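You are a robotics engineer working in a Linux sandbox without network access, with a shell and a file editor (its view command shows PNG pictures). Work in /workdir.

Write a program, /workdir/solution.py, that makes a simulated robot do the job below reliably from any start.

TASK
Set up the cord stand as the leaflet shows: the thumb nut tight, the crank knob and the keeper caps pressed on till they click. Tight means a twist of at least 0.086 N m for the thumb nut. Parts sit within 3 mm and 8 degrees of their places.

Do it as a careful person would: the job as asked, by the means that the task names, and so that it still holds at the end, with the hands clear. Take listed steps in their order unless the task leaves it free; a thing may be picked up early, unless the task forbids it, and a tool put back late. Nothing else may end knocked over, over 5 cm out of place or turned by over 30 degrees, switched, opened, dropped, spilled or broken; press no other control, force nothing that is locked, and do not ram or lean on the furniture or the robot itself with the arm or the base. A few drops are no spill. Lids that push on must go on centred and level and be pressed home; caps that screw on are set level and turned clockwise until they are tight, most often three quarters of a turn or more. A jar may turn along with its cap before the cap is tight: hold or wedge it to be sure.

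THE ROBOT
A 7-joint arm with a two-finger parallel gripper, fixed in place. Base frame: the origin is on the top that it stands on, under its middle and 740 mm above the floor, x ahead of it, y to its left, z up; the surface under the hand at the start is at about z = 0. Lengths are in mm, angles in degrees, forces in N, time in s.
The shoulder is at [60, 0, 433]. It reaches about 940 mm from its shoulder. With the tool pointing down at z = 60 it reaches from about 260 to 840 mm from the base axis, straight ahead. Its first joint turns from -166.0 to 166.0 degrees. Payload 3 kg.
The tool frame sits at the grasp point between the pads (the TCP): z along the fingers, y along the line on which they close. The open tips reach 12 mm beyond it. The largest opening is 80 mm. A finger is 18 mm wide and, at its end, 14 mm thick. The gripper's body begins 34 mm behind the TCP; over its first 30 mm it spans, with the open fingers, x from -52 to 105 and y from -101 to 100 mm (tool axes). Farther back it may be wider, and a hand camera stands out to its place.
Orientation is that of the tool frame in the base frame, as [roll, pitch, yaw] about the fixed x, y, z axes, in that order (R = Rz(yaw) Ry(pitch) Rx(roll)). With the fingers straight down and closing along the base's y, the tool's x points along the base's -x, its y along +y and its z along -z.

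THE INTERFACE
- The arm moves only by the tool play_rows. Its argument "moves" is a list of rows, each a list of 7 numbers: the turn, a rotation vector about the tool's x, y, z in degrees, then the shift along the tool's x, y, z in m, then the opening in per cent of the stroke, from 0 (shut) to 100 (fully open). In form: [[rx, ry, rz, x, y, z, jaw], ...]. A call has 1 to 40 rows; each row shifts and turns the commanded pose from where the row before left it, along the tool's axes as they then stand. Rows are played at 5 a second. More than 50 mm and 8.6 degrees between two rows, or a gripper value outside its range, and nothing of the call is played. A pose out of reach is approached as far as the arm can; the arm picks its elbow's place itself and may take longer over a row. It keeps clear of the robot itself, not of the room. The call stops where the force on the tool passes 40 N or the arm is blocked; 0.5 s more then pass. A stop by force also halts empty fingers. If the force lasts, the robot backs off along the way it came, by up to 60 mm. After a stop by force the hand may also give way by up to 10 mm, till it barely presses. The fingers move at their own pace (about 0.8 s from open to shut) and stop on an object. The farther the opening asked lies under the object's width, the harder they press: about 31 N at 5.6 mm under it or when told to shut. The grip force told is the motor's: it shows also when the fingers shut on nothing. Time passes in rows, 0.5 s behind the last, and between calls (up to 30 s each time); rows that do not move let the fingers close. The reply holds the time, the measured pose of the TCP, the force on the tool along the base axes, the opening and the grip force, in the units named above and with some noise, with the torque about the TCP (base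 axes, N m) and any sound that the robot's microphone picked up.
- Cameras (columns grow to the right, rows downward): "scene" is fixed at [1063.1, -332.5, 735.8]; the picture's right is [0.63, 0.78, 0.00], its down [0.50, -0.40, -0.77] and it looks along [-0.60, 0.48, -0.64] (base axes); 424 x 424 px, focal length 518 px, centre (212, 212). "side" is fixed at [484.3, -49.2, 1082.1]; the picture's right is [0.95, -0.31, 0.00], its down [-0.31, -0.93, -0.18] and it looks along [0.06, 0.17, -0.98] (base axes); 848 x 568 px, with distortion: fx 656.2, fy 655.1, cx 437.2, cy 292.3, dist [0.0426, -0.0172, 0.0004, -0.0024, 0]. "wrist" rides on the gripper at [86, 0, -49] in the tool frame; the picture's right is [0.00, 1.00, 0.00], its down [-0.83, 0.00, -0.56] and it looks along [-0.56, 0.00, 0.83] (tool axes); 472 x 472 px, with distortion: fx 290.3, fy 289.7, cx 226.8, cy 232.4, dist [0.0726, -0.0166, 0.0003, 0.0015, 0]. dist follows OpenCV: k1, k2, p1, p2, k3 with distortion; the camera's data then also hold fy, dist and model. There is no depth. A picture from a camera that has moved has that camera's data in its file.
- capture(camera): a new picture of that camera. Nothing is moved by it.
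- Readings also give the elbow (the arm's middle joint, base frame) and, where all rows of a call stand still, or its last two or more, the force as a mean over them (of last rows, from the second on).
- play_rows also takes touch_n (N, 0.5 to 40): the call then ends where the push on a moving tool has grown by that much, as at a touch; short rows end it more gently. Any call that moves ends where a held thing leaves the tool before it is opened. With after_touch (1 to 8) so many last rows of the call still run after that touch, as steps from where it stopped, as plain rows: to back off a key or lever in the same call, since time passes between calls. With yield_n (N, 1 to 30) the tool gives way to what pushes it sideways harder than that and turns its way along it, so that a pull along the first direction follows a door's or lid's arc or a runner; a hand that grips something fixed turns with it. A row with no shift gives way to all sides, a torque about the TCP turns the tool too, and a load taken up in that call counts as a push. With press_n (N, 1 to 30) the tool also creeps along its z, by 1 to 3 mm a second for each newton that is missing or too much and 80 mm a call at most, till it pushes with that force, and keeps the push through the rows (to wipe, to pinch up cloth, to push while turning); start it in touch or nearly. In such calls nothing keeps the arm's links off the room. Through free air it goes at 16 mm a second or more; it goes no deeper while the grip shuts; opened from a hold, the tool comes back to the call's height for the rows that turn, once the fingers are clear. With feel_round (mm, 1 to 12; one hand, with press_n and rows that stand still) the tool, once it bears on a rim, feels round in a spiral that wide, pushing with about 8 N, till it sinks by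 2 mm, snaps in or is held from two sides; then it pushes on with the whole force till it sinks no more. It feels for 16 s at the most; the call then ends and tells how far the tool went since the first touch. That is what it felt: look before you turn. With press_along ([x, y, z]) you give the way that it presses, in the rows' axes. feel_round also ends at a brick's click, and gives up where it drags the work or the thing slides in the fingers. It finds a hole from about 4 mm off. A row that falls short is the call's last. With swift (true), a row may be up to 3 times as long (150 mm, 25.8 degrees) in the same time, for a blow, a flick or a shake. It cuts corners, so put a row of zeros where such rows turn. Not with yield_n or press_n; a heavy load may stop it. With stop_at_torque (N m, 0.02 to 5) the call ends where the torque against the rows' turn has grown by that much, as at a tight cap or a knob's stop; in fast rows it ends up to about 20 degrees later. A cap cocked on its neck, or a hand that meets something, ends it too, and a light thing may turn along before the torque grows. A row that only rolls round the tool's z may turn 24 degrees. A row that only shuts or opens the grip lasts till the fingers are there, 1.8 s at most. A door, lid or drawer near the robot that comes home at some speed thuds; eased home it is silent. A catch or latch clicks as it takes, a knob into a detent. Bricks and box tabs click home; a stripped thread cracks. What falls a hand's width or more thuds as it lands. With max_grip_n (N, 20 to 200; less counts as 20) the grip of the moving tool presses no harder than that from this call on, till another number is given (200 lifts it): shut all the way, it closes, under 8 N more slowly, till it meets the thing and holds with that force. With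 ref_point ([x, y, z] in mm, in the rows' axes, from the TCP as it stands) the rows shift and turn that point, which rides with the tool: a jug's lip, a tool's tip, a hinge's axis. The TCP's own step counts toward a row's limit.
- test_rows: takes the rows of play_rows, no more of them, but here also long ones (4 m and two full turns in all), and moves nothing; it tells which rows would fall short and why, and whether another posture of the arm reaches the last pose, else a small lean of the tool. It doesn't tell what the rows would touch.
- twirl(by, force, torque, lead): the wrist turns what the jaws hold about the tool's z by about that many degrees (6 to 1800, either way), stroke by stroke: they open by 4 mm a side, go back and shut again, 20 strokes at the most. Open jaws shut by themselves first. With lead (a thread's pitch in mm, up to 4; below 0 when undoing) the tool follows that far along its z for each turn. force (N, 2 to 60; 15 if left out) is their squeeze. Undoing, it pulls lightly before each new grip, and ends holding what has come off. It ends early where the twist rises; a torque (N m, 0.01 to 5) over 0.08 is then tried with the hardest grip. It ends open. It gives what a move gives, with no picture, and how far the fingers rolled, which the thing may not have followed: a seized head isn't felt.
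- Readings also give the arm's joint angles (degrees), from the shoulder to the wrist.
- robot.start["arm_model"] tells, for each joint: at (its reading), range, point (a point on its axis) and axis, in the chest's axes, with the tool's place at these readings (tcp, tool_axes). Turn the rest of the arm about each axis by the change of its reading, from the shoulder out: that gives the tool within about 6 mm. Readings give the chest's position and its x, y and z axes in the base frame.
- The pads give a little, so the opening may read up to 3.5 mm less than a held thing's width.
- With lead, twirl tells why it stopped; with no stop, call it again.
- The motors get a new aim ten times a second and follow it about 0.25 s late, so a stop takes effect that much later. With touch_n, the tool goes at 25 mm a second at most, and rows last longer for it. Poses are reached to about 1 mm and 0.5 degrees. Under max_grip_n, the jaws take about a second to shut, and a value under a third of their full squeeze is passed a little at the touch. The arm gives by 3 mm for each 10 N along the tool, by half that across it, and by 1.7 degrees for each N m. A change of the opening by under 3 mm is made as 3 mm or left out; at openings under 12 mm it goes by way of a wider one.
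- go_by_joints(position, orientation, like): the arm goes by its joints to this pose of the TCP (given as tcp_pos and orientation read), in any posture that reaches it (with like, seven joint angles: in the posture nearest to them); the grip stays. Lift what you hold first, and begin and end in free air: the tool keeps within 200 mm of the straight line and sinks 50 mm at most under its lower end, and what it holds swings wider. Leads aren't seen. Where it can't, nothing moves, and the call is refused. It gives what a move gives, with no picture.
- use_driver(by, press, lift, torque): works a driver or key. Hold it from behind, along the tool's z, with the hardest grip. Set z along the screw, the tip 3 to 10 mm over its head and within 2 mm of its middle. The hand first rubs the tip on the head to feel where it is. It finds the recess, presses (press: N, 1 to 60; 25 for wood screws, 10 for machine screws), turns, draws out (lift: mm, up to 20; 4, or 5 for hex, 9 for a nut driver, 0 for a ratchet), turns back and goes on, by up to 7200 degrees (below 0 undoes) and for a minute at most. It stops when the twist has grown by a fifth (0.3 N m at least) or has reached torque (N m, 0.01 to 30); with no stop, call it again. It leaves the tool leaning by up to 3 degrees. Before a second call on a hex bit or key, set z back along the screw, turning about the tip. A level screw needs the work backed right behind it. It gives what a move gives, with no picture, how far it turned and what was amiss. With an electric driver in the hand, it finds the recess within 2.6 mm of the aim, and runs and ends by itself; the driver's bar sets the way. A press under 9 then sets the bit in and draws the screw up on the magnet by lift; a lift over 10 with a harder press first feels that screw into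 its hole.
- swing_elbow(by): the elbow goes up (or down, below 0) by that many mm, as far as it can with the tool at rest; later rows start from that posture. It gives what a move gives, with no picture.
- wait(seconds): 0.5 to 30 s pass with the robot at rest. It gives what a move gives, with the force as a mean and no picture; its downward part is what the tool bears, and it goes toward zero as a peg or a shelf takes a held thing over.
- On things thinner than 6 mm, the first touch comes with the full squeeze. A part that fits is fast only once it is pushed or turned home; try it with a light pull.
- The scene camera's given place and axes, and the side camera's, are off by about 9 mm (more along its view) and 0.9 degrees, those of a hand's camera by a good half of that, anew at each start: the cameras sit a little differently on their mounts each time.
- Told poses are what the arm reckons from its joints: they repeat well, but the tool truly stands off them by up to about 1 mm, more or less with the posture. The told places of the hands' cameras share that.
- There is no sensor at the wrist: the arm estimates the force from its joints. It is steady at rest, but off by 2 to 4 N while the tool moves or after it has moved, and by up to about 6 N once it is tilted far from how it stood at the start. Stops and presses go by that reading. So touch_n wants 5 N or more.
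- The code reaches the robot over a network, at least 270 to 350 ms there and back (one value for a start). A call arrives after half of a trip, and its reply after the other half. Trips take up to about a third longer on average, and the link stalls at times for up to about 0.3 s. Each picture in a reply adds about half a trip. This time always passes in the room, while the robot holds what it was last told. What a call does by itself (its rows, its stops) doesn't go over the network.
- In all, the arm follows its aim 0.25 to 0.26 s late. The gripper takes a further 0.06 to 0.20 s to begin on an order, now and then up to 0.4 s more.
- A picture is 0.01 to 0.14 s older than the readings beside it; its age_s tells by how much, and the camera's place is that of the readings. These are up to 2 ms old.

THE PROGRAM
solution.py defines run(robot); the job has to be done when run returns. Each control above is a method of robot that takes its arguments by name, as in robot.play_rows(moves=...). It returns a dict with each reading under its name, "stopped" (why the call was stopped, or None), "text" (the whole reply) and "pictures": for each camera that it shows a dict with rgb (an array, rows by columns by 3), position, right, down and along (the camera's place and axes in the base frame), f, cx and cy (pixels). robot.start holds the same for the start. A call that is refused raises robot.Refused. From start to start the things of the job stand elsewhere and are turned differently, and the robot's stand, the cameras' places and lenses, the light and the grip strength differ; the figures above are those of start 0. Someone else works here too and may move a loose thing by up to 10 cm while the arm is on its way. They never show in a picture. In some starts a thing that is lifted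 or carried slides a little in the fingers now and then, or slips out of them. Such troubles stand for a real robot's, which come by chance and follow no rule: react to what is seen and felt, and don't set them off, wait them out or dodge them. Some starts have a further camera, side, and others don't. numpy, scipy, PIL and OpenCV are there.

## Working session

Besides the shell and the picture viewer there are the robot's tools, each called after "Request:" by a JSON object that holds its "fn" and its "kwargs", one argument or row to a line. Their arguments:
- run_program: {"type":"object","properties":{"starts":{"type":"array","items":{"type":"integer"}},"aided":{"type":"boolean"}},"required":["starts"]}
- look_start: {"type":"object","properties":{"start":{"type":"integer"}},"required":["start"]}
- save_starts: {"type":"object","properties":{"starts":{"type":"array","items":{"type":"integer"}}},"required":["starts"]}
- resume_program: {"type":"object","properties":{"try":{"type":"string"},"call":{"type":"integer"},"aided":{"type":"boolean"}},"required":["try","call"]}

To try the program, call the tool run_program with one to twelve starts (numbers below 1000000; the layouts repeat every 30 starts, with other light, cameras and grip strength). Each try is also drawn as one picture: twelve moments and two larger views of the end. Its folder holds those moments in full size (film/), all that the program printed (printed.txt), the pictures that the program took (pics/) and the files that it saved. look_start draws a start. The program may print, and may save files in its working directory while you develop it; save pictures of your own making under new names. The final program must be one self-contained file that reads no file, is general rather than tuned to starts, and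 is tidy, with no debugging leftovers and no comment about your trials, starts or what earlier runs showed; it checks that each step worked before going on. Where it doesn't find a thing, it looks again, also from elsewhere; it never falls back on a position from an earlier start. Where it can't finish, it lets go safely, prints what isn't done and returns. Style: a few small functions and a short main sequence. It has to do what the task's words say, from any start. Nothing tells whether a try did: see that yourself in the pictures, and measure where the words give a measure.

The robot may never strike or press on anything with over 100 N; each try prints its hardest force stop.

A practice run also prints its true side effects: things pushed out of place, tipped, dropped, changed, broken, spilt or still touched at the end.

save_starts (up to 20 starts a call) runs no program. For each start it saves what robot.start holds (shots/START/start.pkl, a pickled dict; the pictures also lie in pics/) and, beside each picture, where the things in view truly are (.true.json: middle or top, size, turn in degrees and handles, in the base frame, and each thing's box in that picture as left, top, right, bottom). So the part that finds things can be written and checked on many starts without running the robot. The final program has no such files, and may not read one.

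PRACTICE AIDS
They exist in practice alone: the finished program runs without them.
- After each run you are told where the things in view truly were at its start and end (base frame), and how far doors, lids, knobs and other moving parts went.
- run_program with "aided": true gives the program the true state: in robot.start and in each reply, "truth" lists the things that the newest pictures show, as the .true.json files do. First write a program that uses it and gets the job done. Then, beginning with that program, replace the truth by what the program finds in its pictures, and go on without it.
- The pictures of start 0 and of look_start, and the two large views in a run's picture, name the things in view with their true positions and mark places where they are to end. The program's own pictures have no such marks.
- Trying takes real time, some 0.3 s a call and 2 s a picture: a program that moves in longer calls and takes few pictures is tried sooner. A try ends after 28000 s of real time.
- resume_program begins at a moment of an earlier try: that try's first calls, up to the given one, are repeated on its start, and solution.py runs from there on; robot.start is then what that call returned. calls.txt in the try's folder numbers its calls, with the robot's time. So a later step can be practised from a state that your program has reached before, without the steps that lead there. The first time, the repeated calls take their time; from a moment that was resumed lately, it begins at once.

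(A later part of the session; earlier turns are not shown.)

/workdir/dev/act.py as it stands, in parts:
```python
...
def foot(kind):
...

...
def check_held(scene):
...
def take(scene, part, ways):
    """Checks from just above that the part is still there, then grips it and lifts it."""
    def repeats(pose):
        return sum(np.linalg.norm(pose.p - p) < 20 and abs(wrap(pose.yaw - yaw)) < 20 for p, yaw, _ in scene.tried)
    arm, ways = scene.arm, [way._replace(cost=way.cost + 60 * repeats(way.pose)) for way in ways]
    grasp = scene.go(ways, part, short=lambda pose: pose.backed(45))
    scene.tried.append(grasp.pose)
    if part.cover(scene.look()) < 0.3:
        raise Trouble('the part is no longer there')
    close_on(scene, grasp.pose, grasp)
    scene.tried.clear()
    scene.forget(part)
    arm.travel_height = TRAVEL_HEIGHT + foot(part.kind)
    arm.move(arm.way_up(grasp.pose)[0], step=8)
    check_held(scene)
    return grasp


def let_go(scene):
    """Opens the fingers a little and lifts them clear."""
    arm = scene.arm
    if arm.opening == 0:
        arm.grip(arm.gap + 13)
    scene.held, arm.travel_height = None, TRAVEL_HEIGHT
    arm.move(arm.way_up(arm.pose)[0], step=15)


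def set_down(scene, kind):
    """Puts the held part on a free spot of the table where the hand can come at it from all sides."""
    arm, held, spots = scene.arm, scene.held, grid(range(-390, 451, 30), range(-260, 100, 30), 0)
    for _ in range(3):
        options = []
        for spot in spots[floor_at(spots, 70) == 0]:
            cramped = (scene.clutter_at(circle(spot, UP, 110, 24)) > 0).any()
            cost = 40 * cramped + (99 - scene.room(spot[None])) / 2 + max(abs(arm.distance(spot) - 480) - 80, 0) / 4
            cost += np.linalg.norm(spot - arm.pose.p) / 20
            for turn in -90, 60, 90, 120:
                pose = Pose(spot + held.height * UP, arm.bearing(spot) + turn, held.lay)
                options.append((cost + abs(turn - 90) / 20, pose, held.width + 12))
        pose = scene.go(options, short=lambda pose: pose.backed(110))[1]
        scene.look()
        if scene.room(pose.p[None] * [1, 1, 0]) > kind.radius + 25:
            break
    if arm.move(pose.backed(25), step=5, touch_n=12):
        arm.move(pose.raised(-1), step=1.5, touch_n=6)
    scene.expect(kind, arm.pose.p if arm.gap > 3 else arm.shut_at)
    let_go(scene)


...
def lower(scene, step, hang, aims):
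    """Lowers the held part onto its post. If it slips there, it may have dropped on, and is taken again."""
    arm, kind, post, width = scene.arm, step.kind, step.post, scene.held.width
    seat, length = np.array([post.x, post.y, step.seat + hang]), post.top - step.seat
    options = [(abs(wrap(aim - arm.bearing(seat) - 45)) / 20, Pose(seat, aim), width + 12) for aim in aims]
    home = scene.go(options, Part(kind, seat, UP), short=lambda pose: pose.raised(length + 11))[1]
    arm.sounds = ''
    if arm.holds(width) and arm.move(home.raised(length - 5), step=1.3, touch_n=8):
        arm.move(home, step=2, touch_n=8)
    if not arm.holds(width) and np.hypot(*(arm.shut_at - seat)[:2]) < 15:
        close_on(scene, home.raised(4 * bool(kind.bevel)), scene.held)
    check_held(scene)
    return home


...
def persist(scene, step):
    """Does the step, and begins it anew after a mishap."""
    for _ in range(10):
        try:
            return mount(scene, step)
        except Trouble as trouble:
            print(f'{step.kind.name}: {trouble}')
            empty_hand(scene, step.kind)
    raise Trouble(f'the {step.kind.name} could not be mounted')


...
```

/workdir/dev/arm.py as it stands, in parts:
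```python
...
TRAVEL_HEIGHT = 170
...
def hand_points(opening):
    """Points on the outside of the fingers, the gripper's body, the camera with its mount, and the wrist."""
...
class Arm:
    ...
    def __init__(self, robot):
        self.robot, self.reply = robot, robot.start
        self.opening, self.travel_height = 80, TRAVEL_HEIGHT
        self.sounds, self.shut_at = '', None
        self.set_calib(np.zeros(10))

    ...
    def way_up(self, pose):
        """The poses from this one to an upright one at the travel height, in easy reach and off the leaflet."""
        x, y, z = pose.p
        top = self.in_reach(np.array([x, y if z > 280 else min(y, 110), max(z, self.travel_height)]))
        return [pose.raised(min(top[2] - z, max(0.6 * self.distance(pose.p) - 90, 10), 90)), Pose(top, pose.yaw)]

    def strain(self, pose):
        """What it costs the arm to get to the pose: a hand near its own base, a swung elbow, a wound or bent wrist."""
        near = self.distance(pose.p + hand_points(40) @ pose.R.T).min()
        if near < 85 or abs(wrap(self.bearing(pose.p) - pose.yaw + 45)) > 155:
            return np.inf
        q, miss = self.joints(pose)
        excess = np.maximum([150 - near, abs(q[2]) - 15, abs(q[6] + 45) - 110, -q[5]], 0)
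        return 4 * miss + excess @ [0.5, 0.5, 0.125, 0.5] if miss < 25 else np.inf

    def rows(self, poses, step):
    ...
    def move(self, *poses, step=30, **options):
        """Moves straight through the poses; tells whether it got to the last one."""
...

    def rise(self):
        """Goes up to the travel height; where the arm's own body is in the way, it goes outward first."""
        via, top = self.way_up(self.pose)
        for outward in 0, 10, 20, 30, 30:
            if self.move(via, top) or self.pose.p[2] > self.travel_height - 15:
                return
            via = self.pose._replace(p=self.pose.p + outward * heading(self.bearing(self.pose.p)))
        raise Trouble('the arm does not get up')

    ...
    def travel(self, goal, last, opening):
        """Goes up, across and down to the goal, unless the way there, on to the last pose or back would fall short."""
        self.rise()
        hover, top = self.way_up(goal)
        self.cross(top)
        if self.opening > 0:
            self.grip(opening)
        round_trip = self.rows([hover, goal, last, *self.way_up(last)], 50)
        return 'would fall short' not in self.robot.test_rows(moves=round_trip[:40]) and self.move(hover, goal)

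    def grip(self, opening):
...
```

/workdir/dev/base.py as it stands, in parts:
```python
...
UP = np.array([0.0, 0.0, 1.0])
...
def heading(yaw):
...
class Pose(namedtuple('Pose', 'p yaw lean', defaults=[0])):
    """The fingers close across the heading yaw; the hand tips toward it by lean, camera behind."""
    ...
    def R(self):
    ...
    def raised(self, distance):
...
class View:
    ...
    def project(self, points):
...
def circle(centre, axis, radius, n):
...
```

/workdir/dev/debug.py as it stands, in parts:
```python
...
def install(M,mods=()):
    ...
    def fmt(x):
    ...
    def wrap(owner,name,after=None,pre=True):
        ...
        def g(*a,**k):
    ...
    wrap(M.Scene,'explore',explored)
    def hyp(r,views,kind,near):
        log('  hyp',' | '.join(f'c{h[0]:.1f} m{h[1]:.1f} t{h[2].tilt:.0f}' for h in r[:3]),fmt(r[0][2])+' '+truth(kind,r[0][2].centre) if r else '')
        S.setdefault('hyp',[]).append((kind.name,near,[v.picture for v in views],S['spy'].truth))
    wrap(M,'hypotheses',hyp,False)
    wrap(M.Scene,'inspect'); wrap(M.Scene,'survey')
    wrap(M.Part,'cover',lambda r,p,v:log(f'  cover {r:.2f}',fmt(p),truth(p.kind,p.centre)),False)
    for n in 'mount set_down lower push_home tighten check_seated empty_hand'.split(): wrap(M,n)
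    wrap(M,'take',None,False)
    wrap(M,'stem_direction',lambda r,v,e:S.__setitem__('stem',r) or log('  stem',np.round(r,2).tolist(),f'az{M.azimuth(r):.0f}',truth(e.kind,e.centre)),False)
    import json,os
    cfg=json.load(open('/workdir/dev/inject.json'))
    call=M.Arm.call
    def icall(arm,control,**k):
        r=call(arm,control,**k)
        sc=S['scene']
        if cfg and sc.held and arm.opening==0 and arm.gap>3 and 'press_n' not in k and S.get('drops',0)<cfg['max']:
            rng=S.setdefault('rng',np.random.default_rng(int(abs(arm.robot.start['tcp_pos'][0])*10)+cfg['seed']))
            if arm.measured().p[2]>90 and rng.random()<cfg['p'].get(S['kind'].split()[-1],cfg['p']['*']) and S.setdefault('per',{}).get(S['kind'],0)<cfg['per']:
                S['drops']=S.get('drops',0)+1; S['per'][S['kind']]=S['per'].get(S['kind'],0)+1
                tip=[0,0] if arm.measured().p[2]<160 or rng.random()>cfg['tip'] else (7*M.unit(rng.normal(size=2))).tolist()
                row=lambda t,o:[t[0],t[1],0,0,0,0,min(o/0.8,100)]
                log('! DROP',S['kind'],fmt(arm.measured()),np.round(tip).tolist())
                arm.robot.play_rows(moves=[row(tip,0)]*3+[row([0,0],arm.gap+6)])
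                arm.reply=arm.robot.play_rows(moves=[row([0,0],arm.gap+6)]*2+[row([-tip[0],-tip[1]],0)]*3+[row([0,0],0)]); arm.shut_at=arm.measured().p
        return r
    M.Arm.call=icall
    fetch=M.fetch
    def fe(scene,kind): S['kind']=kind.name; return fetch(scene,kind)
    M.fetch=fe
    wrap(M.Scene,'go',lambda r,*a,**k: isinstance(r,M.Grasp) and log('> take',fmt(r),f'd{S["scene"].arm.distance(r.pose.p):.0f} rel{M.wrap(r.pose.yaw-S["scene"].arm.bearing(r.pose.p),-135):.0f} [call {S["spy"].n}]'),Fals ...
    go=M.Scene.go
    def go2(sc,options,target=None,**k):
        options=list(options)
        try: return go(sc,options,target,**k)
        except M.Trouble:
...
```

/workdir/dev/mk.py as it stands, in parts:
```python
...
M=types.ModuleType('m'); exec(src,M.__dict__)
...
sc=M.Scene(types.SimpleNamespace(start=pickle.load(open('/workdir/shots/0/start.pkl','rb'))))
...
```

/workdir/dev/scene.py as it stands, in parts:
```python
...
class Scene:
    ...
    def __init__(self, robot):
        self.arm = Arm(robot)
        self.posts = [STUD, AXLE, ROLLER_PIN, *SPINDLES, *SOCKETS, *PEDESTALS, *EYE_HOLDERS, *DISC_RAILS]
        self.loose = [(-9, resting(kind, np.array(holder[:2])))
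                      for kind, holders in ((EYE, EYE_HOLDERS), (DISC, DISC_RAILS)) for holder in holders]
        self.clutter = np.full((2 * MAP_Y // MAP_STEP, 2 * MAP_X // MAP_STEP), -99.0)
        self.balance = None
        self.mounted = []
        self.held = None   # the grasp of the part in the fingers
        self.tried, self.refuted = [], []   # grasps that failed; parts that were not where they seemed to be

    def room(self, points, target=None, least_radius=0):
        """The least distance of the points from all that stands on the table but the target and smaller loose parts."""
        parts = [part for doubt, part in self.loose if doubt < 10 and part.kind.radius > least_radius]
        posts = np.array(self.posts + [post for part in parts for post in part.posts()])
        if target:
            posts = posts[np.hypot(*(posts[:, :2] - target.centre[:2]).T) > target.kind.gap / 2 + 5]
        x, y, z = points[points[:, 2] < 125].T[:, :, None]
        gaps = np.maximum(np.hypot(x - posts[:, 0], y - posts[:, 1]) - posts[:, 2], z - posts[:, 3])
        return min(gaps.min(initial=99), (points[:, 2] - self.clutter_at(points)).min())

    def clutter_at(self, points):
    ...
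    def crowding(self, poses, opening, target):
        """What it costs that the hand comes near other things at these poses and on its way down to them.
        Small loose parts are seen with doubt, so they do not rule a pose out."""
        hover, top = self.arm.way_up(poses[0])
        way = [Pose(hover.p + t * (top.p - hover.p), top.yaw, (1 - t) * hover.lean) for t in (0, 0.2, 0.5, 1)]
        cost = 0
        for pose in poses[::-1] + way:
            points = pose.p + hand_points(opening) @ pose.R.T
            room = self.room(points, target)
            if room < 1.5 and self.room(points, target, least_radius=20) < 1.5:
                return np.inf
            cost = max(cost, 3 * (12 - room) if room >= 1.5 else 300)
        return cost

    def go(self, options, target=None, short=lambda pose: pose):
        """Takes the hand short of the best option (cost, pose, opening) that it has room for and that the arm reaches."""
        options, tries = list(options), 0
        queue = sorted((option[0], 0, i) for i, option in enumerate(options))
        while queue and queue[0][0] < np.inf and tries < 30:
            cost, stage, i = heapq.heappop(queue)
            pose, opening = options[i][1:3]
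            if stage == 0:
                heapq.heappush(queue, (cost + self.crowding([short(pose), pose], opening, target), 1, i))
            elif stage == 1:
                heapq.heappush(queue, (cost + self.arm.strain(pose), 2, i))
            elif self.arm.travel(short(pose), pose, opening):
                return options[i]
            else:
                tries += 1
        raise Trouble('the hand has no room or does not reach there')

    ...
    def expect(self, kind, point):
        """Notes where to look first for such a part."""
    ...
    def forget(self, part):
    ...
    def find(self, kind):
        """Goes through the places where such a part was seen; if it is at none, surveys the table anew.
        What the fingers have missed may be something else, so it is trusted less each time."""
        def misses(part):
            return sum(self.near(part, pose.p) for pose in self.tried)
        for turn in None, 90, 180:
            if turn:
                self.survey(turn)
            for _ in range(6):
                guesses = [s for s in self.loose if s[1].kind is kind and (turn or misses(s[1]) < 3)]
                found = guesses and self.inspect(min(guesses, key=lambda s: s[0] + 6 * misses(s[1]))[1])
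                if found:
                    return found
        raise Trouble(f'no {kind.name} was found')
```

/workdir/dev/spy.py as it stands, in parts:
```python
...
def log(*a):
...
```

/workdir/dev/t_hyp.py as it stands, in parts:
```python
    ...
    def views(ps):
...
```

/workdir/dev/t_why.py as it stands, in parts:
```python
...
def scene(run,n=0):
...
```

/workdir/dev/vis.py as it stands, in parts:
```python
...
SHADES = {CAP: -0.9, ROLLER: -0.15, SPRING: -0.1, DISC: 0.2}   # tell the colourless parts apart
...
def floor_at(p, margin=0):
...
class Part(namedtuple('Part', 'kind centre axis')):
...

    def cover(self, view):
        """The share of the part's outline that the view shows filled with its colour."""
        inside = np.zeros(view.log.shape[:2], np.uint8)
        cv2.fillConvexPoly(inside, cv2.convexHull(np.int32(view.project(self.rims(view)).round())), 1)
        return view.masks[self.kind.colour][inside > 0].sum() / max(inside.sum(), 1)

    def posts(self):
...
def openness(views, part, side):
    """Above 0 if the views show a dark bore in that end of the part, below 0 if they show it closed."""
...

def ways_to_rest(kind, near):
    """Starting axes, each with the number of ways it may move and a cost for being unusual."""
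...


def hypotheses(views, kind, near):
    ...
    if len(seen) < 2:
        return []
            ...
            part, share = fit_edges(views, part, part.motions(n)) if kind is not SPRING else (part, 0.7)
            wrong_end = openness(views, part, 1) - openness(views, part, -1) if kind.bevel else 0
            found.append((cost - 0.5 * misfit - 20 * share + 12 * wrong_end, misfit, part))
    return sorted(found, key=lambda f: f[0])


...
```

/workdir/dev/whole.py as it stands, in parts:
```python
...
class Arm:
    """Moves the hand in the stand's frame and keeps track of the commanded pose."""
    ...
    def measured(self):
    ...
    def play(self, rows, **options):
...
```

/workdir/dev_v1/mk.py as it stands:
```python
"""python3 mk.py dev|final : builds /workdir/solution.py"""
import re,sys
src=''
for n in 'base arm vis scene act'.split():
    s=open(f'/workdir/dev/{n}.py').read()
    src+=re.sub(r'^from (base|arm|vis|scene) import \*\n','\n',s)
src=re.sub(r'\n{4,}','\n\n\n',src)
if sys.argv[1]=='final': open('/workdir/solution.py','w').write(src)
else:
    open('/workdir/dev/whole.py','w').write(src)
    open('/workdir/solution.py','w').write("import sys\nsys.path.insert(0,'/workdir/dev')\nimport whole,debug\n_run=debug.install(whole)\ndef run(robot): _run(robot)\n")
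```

View /tmp/a.png

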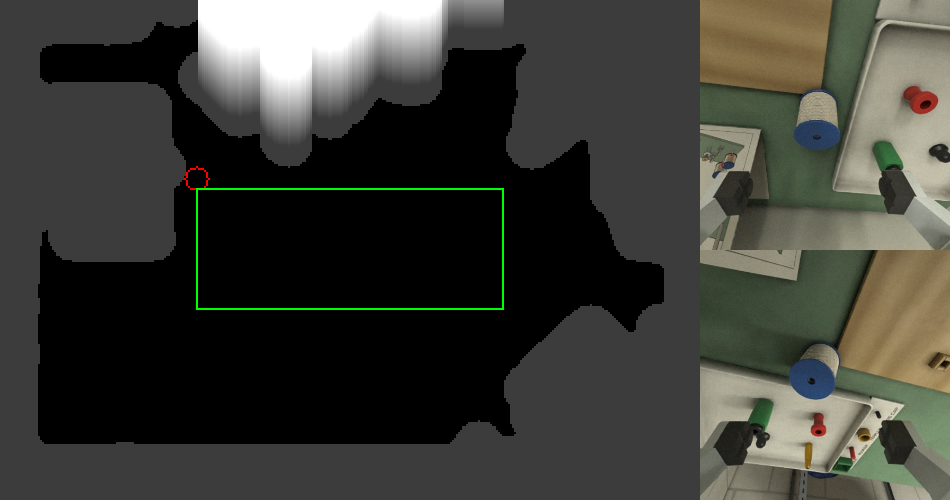

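```bash
cd /workdir/dev; mkdir -p bak && cp base.py arm.py vis.py scene.py act.py debug.py bak/; python3 - <<'EOF'
def sub(f,*pairs):
    s=open(f).read()
    for a,b in pairs:
        assert s.count(a)==1,(f,a,s.count(a))
        s=s.replace(a,b)
    open(f,'w').write(s)
sub('vis.py',
('''    def cover(self, view):
        """The share of the part's outline that the view shows filled with its colour."""
        inside = np.zeros(view.log.shape[:2], np.uint8)
        cv2.fillConvexPoly(inside, cv2.convexHull(np.int32(view.project(self.rims(view)).round())), 1)
        return view.masks[self.kind.colour][inside > 0].sum() / max(inside.sum(), 1)
''','''    def mean(self, view, mask):
        """The mean of one of the view's masks within the part's outline."""
        inside = np.zeros(view.log.shape[:2], np.uint8)
        cv2.fillConvexPoly(inside, cv2.convexHull(np.int32(view.project(self.rims(view)).round())), 1)
        return view.masks[mask][inside > 0].sum() / max(inside.sum(), 1)

    def cover(self, view):
        return self.mean(view, self.kind.colour)
'''),
('''def ways_to_rest(kind, near):''','''def objections(views, part):
    """What speaks against a pose: a bore in the closed end, too dark a shade, a rim sunk into the floor."""
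    kind, rims = part.kind, part.rims(views[0])
    wrong_end = openness(views, part, 1) - openness(views, part, -1) if kind.bevel else 0
    darkness = SHADES.get(kind, -9) - np.mean([part.mean(view, 'shade') for view in views])
    sunk = (floor_at(rims, -3) - rims[:, 2]).max()
    return 12 * wrong_end + 60 * max(darkness - 0.35, 0) + 2 * max(sunk - 4, 0)


def ways_to_rest(kind, near):'''),
('''            wrong_end = openness(views, part, 1) - openness(views, part, -1) if kind.bevel else 0
            found.append((cost - 0.5 * misfit - 20 * share + 12 * wrong_end, misfit, part))
''','''            found.append((cost - 0.5 * misfit - 20 * share + objections(views, part), misfit, part))
'''))
sub('arm.py',
('''        self.opening, self.travel_height = 80, TRAVEL_HEIGHT
''','''        self.opening, self.load = 80, 0   # load: how far a held part reaches from the grasp point
'''),
("max(z, self.travel_height)","max(z, TRAVEL_HEIGHT + self.load)"),
("self.pose.p[2] > self.travel_height - 15","self.pose.p[2] > TRAVEL_HEIGHT + self.load - 15"),
('''    def strain(self, pose):''','''    def arc(self, goal):
        """Closely spaced poses from here to the goal, at height 0, that go round the arm's base and spare its wrist."""
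        def polar(pose):
            bearing = wrap(self.bearing(pose.p), -180 - self.calib[3])
            return np.array([self.distance(pose.p), bearing, wrap(pose.yaw - bearing, -135), pose.lean])
        first, last = polar(self.pose), polar(goal)
        n = int(max(np.linalg.norm(goal.p - self.pose.p) / 20, abs(last - first)[2:].max() / 7)) + 2
        return [Pose(self.pivot * [1, 1, 0] + distance * heading(bearing), bearing + turn, lean)
                for distance, bearing, turn, lean in np.linspace(first, last, n)]

    def strain(self, pose):'''),
('''    def rise(self):''','''    def reaches(self, *poses):
        """Whether the arm would get through the poses and up again."""
        return 'would fall short' not in self.robot.test_rows(moves=self.rows([*poses, *self.way_up(poses[-1])], 50)[:40])

    def rise(self):'''),
('''        round_trip = self.rows([hover, goal, last, *self.way_up(last)], 50)
        return 'would fall short' not in self.robot.test_rows(moves=round_trip[:40]) and self.move(hover, goal)
''','''        return self.reaches(hover, goal, last) and self.move(hover, goal)
'''))
sub('scene.py',
("def room(self, points, target=None, least_radius=0):","def room(self, points, target=None, least_radius=0, slack=0):"),
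('''but the target and smaller loose parts."""''','''but the target and smaller loose parts.
        The clutter is taken to be lower by slack."""'''),
("(points[:, 2] - self.clutter_at(points)).min())","(points[:, 2] - self.clutter_at(points)).min() + slack)"),
("Small loose parts are seen with doubt, so they do not rule a pose out.","Small loose parts and the clutter's height are known with doubt, so they do not rule a pose out."),
("least_radius=20) < 1.5","least_radius=20, slack=25) < 1.5"),
('''    def go(self, options,''','''    def lowest_clear(self, pose):
        """The pose raised till the hand and the part in it are well clear of everything."""
        while True:
            points = pose.p + hand_points(self.held.width) @ pose.R.T
            part_room = min(self.room(pose.p[None]), pose.p[2] - floor_at(pose.p, self.arm.load) - 15) - self.arm.load
            if part_room > 10 and min(self.room(points), (points[:, 2] - floor_at(points, 5)).min()) > 10:
                return pose
            pose = pose.raised(6)

    def carry(self, goal):
        """Takes the held part to the goal, no higher than need be, so that it falls softly if it slips."""
        arc = self.arm.arc(goal)
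        heights = np.array([self.lowest_clear(pose).p[2] for pose in arc])
        ramps = 20 * np.maximum(abs(np.subtract.outer(*[range(len(arc))] * 2)) - 1, 0)
        route = [pose.raised(height) for pose, height in zip(arc, (heights - ramps).max(1))]
        return self.arm.move(route[0], step=8) and self.arm.move(*route[1:], goal)

    def go(self, options,'''),
('''            elif self.arm.travel(short(pose), pose, opening):
''','''            elif self.held and self.carry(short(pose)) and arm.reaches(pose) or arm.travel(short(pose), pose, opening):
'''),
("options, tries = list(options), 0","arm, options, tries = self.arm, list(options), 0"),
("cost + self.arm.strain(pose)","cost + arm.strain(pose)"),
("# grasps that failed; parts","# grasps tried in this step; parts"),
("What the fingers have missed may be","What the fingers keep missing may be"))
sub('act.py',
("then grips it and lifts it.","and grips it."),
('''    scene.tried.clear()
    scene.forget(part)
    arm.travel_height = TRAVEL_HEIGHT + foot(part.kind)
    arm.move(arm.way_up(grasp.pose)[0], step=8)
    check_held(scene)
''','''    scene.forget(part)
    arm.load = np.hypot(part.kind.radius, foot(part.kind) + part.kind.grip)
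'''),
("scene.held, arm.travel_height = None, TRAVEL_HEIGHT","scene.held, arm.load = None, 0"),
('''    for _ in range(10):
        try:''','''    scene.tried.clear()
    for _ in range(10):
        try:'''))
s=open('act.py').read()
old=s[s.index('    for _ in range(3):\n        options = []'):s.index("    scene.expect(kind, arm.pose.p if")]
new='''    options = []
    for spot in spots[floor_at(spots, 70) == 0]:
        cramped = (scene.clutter_at(circle(spot, UP, 110, 24)) > 0).any()
        cost = 40 * cramped + (99 - scene.room(spot[None])) / 2 + max(abs(arm.distance(spot) - 480) - 80, 0) / 4
        cost += np.linalg.norm(spot - arm.pose.p) / 15
        for turn in -90, 0, 60, 90, 120:
            pose = Pose(spot + held.height * UP, arm.bearing(spot) + turn, held.lay)
            options.append((cost + wrist_turn(arm, pose) / 20, pose, held.width + 12))
    pose = scene.go(options, short=lambda pose: pose.raised(20))[1]
    arm.move(pose.raised(-1), step=1.5, touch_n=6)
'''
s=s.replace(old,new)
s=s.replace('''def set_down(scene, kind):''','''def wrist_turn(arm, goal):
    """How far the wrist turns on the way to the goal, and how far from its middle it ends."""
    now, then = (wrap(pose.yaw - arm.bearing(pose.p) - 45) for pose in (arm.pose, goal))
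    return abs(then - now) + abs(then)


def set_down(scene, kind):''')
s=s.replace("options = [(abs(wrap(aim - arm.bearing(seat) - 45)) / 20, Pose(seat, aim), width + 12) for aim in aims]","options = [(wrist_turn(arm, Pose(seat, aim)) / 20, Pose(seat, aim), width + 12) for aim in aims]")
open('act.py','w').write(s)
sub('debug.py',
("    wrap(M,'take',None,False)\n","""    wrap(M,'take',None,False)
    wrap(M.Scene,'carry',lambda r,sc,g: log('  carry',r,fmt(g),f'd{sc.arm.distance(g.p):.0f} rel{M.wrap(g.yaw-sc.arm.bearing(g.p),-135):.0f}',np.round(sc.arm.reply['joint angles']).tolist(),'' if r else sc.arm.reply['stopped']),False)
"""))
EOF
python3 mk.py dev; cat spy.py; sed -n '/import json/,/M.Arm.call=icall/p' debug.py | head -3
```

```text
undefined: set() lines 1247 longest 126
eye [(0, 0, 0, 44, 8), (51, 50, -40, 40, 18), (44, 45, -37, 45, 8)]
"""development wrapper: logs calls, stores pictures"""
import pickle,builtins,numpy as np,time,traceback
np.set_printoptions(precision=1,suppress=True,linewidth=200)
_f=[None]
def log(*a):
    if _f[0] is None: _f[0]=open('log.txt','w')
    builtins.print(*a,file=_f[0],flush=True)
SKIP=('time','tcp_pos','orientation','force','ft_torque','finger_gap','gripper_force','joint angles','elbow','chest position','chest axes',"joints allow a turn about the tool's z of",'mean force')
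class Spy:
    def __init__(s,robot,verbose=True):
        s._r=robot; s.start=robot.start; s.Refused=robot.Refused; s.n=0; s.last=robot.start; s.verbose=verbose; s.truth=robot.start.get('truth'); s.tests=0
    def __getattr__(s,name):
        f=getattr(s._r,name)
        def call(**kw):
            r=f(**kw); s.n+=1
            if 'truth' in r and r['truth']: s.truth=r['truth']
            if name=='test_rows':
                s.tests+=1
                if r.get('would fall short') and s.verbose: log('      test:',r['text'][:130].replace('\n',' | '))
            elif name!='capture':
                s.last=r
                if 'heard' in r['text'] and not s.__dict__.get('hk'): s.hk=1; log('KEYS',{k:v for k,v in r.items() if 'hear' in k})
                ex=[l.replace("the force on the tool changed by as much as was asked; the commanded pose now lies on the row's line, as far along as the tool got",'TOUCH')[:260] for l in r['text'].split('\n') if l.split(':')[0] not in SKIP]
                if s.verbose: log(f'   #{s.n}',name,len(kw.get('moves',[])),{k:v for k,v in kw.items() if k not in('moves','position','orientation','like')} or '',f"t={r['time']:.0f}",r['tcp_pos'],'F',r['force'],'gap',r['finger_gap'],r['gripper_force'],'J',[round(j) for j in r['joint angles']],ex or '')
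            return r
        return call
    import json,os
    cfg=json.load(open('/workdir/dev/inject.json'))
    call=M.Arm.call
```

```bash
cd /workdir/dev; python3 - <<'EOF'
s=open('debug.py').read()
old=s[s.index("    call=M.Arm.call\n"):s.index("    fetch=M.fetch")]
new='''    play=M.Arm.play
    def iplay(arm,rows,**k):
        sc=S['scene']
        if cfg and sc.held and arm.opening==0 and arm.gap>3 and not k and len(rows)>1 and S.get('drops',0)<cfg['max']:
            rng=S.setdefault('rng',np.random.default_rng(int(abs(arm.robot.start['tcp_pos'][0])*10)+cfg['seed']))
            if rng.random()<cfg['p']*min(len(rows),30)/30 and S.setdefault('per',{}).get(S['kind'],0)<cfg['per']:
                S['drops']=S.get('drops',0)+1; S['per'][S['kind']]=S['per'].get(S['kind'],0)+1
                n=rng.integers(len(rows)); o=min((arm.gap+6)/0.8,100)
                opened=[r[:6]+[o] for r in rows[n:n+2]]
                arm.robot.play_rows(moves=rows[:n]+opened+[[0]*6+[o]]*2)
                arm.reply=dict(arm.robot.play_rows(moves=[[0]*7]),stopped='the held thing left the tool'); arm.shut_at=arm.measured().p
                log('! DROP',S['kind'],fmt(arm.measured()),f'row {n}/{len(rows)}')
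                return False
        return play(arm,rows,**k)
    M.Arm.play=iplay
'''
s=s.replace(old,new); open('debug.py','w').write(s)
EOF
python3 mk.py dev
```

```text
undefined: set() lines 1247 longest 126
eye [(0, 0, 0, 44, 8), (51, 50, -40, 40, 18), (44, 45, -37, 45, 8)]
```

Request:
{"fn": "run_program", "kwargs": {
  "starts": [7,11,24,26],
  "aided": true
}}

```text
start 7: the program ran to its end; ended at 3807 s after 2128 calls; force stops 4, the hardest at 40 N; side effects: none; picture: runs/036_start7/film.png
truly, at the start (base frame, mm): cord spool middle [737.0, 269.0, 37.0], turned -135.0 degrees; guide eye middle [689.0, 308.0, 33.0], turned -45.0 degrees; tension disc middle [376.0, 2.0, 19.0], turned -135.0 degrees; cord spool middle [692.0, 198.0, 37.0], turned -135.0 degrees; guide eye middle [640.0, 258.0, 33.0], turned -45.0 degrees; tension disc middle [337.0, -37.0, 19.0], turned -135.0 degrees; tension spring middle [266.0, -80.0, 5.0], turned -45.0 degrees; measuring wheel middle [415.0, -80.0, 21.0], turned -135.0 degrees; pinch roller middle [180.0, 30.0, 7.0], turned -17.0 degrees; thumb nut middle [479.0, 257.0, 10.0], turned 0.0 degrees; crank knob middle [218.0, -43.0, 8.0], turned -176.0 degrees; keeper cap middle [670.0, 500.0, 8.0], turned -170.0 degrees; keeper cap middle [683.0, 397.0, 8.0], turned 13.0 degrees; keeper cap middle [383.0, 143.0, 17.0], turned -116.0 degrees
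truly, at the end (base frame, mm): cord spool middle [419.0, 306.0, 26.0], turned 10.0 degrees; guide eye middle [566.0, 119.0, 47.0], turned -135.0 degrees; tension disc middle [514.0, 111.0, 52.0], turned -106.0 degrees; cord spool middle [379.0, 423.0, 26.0], turned -47.0 degrees; guide eye middle [524.0, 162.0, 47.0], turned 45.0 degrees; tension disc middle [514.0, 111.0, 58.0], turned -166.0 degrees; tension spring middle [514.0, 110.0, 69.0], turned 82.0 degrees; measuring wheel middle [474.0, 42.0, 61.0], turned -134.0 degrees; pinch roller middle [436.0, 80.0, 56.0], turned 65.0 degrees; thumb nut middle [515.0, 111.0, 83.0], turned -126.0 degrees; crank knob middle [454.0, 21.0, 74.0], turned -32.0 degrees; keeper cap middle [670.0, 500.0, 8.0], turned -170.0 degrees; keeper cap middle [683.0, 397.0, 8.0], turned 13.0 degrees; keeper cap middle [383.0, 142.0, 17.0], turned -116.0 degrees; cord stand base middle [516.0, 112.0, 51.0], turned -135.0 degrees; cord stand parts board middle [516.0, 113.0, 10.0], turned -135.0 degrees
spring: the fingers did not find the part
pinch roller: the fingers did not find the part
crank knob: the part does not stay upright
cord spool: the part does not go on
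cord spool: the part does not go on
cord spool: the fingers did not find the part
cord spool: the part has slipped
cord spool: the part does not go on
cord spool: the part does not go on
cord spool: the part does not go on
cord spool: the part does not go on
cord spool: the part does not go on
cord spool: no cord spool was found
Stopped: the cord spool could not be mounted. Not done: cord spool, cord spool, keeper cap, keeper cap, keeper cap

start 11: the program ran to its end; ended at 3565 s after 1854 calls; force stops 5, the hardest at 40 N; side effects: none; picture: runs/036_start11/film.png
truly, at the start (base frame, mm): cord spool middle [830.0, 229.0, 33.0], turned -151.0 degrees; guide eye middle [689.0, 308.0, 33.0], turned -45.0 degrees; tension disc middle [376.0, 2.0, 19.0], turned -135.0 degrees; cord spool middle [671.0, 81.0, 34.0], turned 55.0 degrees; guide eye middle [640.0, 258.0, 33.0], turned -45.0 degrees; tension disc middle [337.0, -37.0, 19.0], turned -135.0 degrees; tension spring middle [216.0, -163.0, 8.0], turned 35.0 degrees; measuring wheel middle [415.0, -80.0, 21.0], turned -135.0 degrees; pinch roller middle [236.0, -3.0, 16.0], turned -37.0 degrees; thumb nut middle [371.0, 220.0, 7.0], turned -65.0 degrees; crank knob middle [213.0, 52.0, 8.0], turned 127.0 degrees; keeper cap middle [564.0, 435.0, 8.0], turned -31.0 degrees; keeper cap middle [558.0, 372.0, 8.0], turned -86.0 degrees; keeper cap middle [374.0, 285.0, 8.0], turned 177.0 degrees; cord stand base middle [516.0, 113.0, 51.0], turned -135.0 degrees; cord stand parts board middle [516.0, 113.0, 10.0], turned -135.0 degrees
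truly, at the end (base frame, mm): cord spool middle [555.0, 221.0, 51.0], turned 162.0 degrees; guide eye middle [575.0, 108.0, 47.0], turned -140.0 degrees; tension disc middle [523.0, 104.0, 52.0], turned -140.0 degrees; cord spool middle [390.0, 300.0, 26.0], turned 56.0 degrees; guide eye middle [536.0, 154.0, 47.0], turned 40.0 degrees; tension disc middle [523.0, 103.0, 58.0], turned -140.0 degrees; tension spring middle [523.0, 104.0, 69.0], turned 77.0 degrees; measuring wheel middle [477.0, 38.0, 61.0], turned -139.0 degrees; pinch roller middle [442.0, 79.0, 56.0], turned -69.0 degrees; thumb nut middle [524.0, 104.0, 83.0], turned 110.0 degrees; crank knob middle [456.0, 20.0, 74.0], turned 69.0 degrees; keeper cap middle [564.0, 435.0, 8.0], turned -31.0 degrees; keeper cap middle [558.0, 372.0, 8.0], turned -86.0 degrees; keeper cap middle [481.0, 404.0, 8.0], turned -108.0 degrees; cord stand parts board middle [518.0, 113.0, 10.0], turned -135.0 degrees; cord stand base middle [525.0, 105.0, 51.0], turned -140.0 degrees
measuring wheel: the part has slipped
crank knob: the part has slipped
crank knob: the part does not stay upright
cord spool: the part does not go on
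cord spool: the part does not go on
cord spool: the part does not go on
cord spool: the part does not go on
cord spool: the part is not in its place
cord spool: the part does not go on
cord spool: the part has slipped
keeper cap: the part does not go on
keeper cap: the part does not go on
keeper cap: the hand has no room or does not reach there
keeper cap: the hand has no room or does not reach there
keeper cap: the hand has no room or does not reach there
keeper cap: the hand has no room or does not reach there
keeper cap: the hand has no room or does not reach there
keeper cap: the part does not go on
keeper cap: the part does not go on
keeper cap: the part does not go on
Stopped: the keeper cap could not be mounted. Not done: keeper cap, keeper cap, keeper cap

start 24: the program ran to its end; ended at 2532 s after 1286 calls; force stops 0; side effects: cs base was pushed out of place; picture: runs/036_start24/film.png
truly, at the start (base frame, mm): cord spool middle [719.0, -420.0, 33.0], turned -96.0 degrees; guide eye middle [705.0, -270.0, 33.0], turned -90.0 degrees; tension disc middle [267.0, -265.0, 19.0], turned -180.0 degrees; cord spool middle [626.0, -326.0, 37.0], turned -67.0 degrees; guide eye middle [635.0, -270.0, 33.0], turned -90.0 degrees; tension disc middle [212.0, -265.0, 19.0], turned -180.0 degrees; tension spring middle [126.0, -213.0, 8.0], turned 148.0 degrees; measuring wheel middle [237.0, -350.0, 21.0], turned -180.0 degrees; pinch roller middle [218.0, -166.0, 16.0], turned -11.0 degrees; thumb nut middle [395.0, -114.0, 7.0], turned -129.0 degrees; crank knob middle [211.0, -225.0, 17.0], turned -28.0 degrees; keeper cap middle [669.0, -123.0, 8.0], turned 118.0 degrees; keeper cap middle [749.0, -9.0, 8.0], turned -69.0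 degrees; keeper cap middle [632.0, -46.0, 8.0], turned 57.0 degrees; cord stand base middle [445.0, -285.0, 51.0], turned -180.0 degrees; cord stand parts board middle [445.0, -285.0, 10.0], turned -180.0 degrees
truly, at the end (base frame, mm): cord spool middle [506.0, -84.0, 28.0], turned 124.0 degrees; guide eye middle [480.0, -380.0, 46.0], turned 157.0 degrees; tension disc middle [453.0, -336.0, 52.0], turned 172.0 degrees; cord spool middle [595.0, -77.0, 26.0], turned -40.0 degrees; guide eye middle [504.0, -325.0, 47.0], turned -23.0 degrees; tension disc middle [454.0, -336.0, 58.0], turned -98.0 degrees; tension spring middle [453.0, -335.0, 69.0], turned 67.0 degrees; measuring wheel middle [373.0, -324.0, 61.0], turned 150.0 degrees; pinch roller middle [394.0, -274.0, 56.0], turned -33.0 degrees; thumb nut middle [453.0, -336.0, 83.0], turned 156.0 degrees; crank knob middle [349.0, -310.0, 74.0], turned -57.0 degrees; keeper cap middle [669.0, -123.0, 8.0], turned 118.0 degrees; keeper cap middle [749.0, -9.0, 8.0], turned -69.0 degrees; keeper cap middle [632.0, -58.0, 8.0], turned 54.0 degrees; cord stand parts board middle [446.0, -286.0, 10.0], turned 180.0 degrees; cord stand base middle [455.0, -337.0, 51.0], turned 157.0 degrees
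/workdir/dev/whole.py:630: RuntimeWarning: invalid value encountered in sqrt
  return abs(np.log(2 * np.sqrt(area / np.pi) * depth / view.focal[0] / kind.looks))
cord spool: the part does not go on
cord spool: the part does not go on
cord spool: the part does not go on
cord spool: the part does not go on
cord spool: the part does not go on
cord spool: the part does not go on
cord spool: the part does not go on
cord spool: the part does not go on
cord spool: the part does not go on
cord spool: the part does not go on
Stopped: the cord spool could not be mounted. Not done: cord spool, cord spool, keeper cap, keeper cap, keeper cap

start 26: the program ran to its end; ended at 2153 s after 1064 calls; force stops 0; side effects: none; picture: runs/036_start26/film.png
truly, at the start (base frame, mm): cord spool middle [761.0, 291.0, 37.0], turned -67.0 degrees; guide eye middle [654.0, 343.0, 33.0], turned -45.0 degrees; tension disc middle [341.0, 37.0, 19.0], turned -135.0 degrees; cord spool middle [703.0, 166.0, 32.0], turned -42.0 degrees; guide eye middle [605.0, 293.0, 33.0], turned -45.0 degrees; tension disc middle [302.0, -2.0, 19.0], turned -135.0 degrees; tension spring middle [260.0, 47.0, 17.0], turned -53.0 degrees; measuring wheel middle [380.0, -45.0, 21.0], turned -135.0 degrees; pinch roller middle [207.0, 64.0, 7.0], turned 21.0 degrees; thumb nut middle [403.0, 338.0, 7.0], turned -88.0 degrees; crank knob middle [211.0, -71.0, 8.0], turned 12.0 degrees; keeper cap middle [520.0, 490.0, 8.0], turned -148.0 degrees; keeper cap middle [692.0, 341.0, 17.0], turned 54.0 degrees; keeper cap middle [486.0, 389.0, 8.0], turned 124.0 degrees; cord stand base middle [481.0, 148.0, 51.0], turned -135.0 degrees; cord stand parts board middle [481.0, 148.0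, 10.0], turned -135.0 degrees
truly, at the end (base frame, mm): cord spool middle [381.0, 417.0, 28.0], turned 146.0 degrees; guide eye middle [573.0, 116.0, 46.0], turned 24.0 degrees; tension disc middle [522.0, 126.0, 52.0], turned -141.0 degrees; cord spool middle [704.0, 165.0, 32.0], turned -43.0 degrees; guide eye middle [549.0, 171.0, 47.0], turned 24.0 degrees; tension disc middle [523.0, 126.0, 58.0], turned -141.0 degrees; tension spring middle [523.0, 126.0, 69.0], turned -101.0 degrees; measuring wheel middle [459.0, 77.0, 61.0], turned -155.0 degrees; pinch roller middle [438.0, 125.0, 56.0], turned -16.0 degrees; thumb nut middle [523.0, 126.0, 83.0], turned -163.0 degrees; crank knob middle [434.0, 65.0, 74.0], turned 168.0 degrees; keeper cap middle [520.0, 490.0, 8.0], turned -148.0 degrees; keeper cap middle [693.0, 341.0, 17.0], turned 53.0 degrees; keeper cap middle [486.0, 389.0, 8.0], turned 124.0 degrees; cord stand parts board middle [482.0, 149.0, 10.0], turned -135.0 degrees; cord stand base middle [524.0, 127.0, 51.0], turned -156.0 degrees
measuring wheel: the fingers did not find the part
cord spool: the part does not go on
cord spool: the part does not go on
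cord spool: the part does not go on
cord spool: the part does not go on
cord spool: the part does not go on
cord spool: the part does not go on
cord spool: the part does not go on
cord spool: the part does not go on
cord spool: the part does not go on
cord spool: the part does not go on
Stopped: the cord spool could not be mounted. Not done: cord spool, cord spool, keeper cap, keeper cap, keeper cap
```

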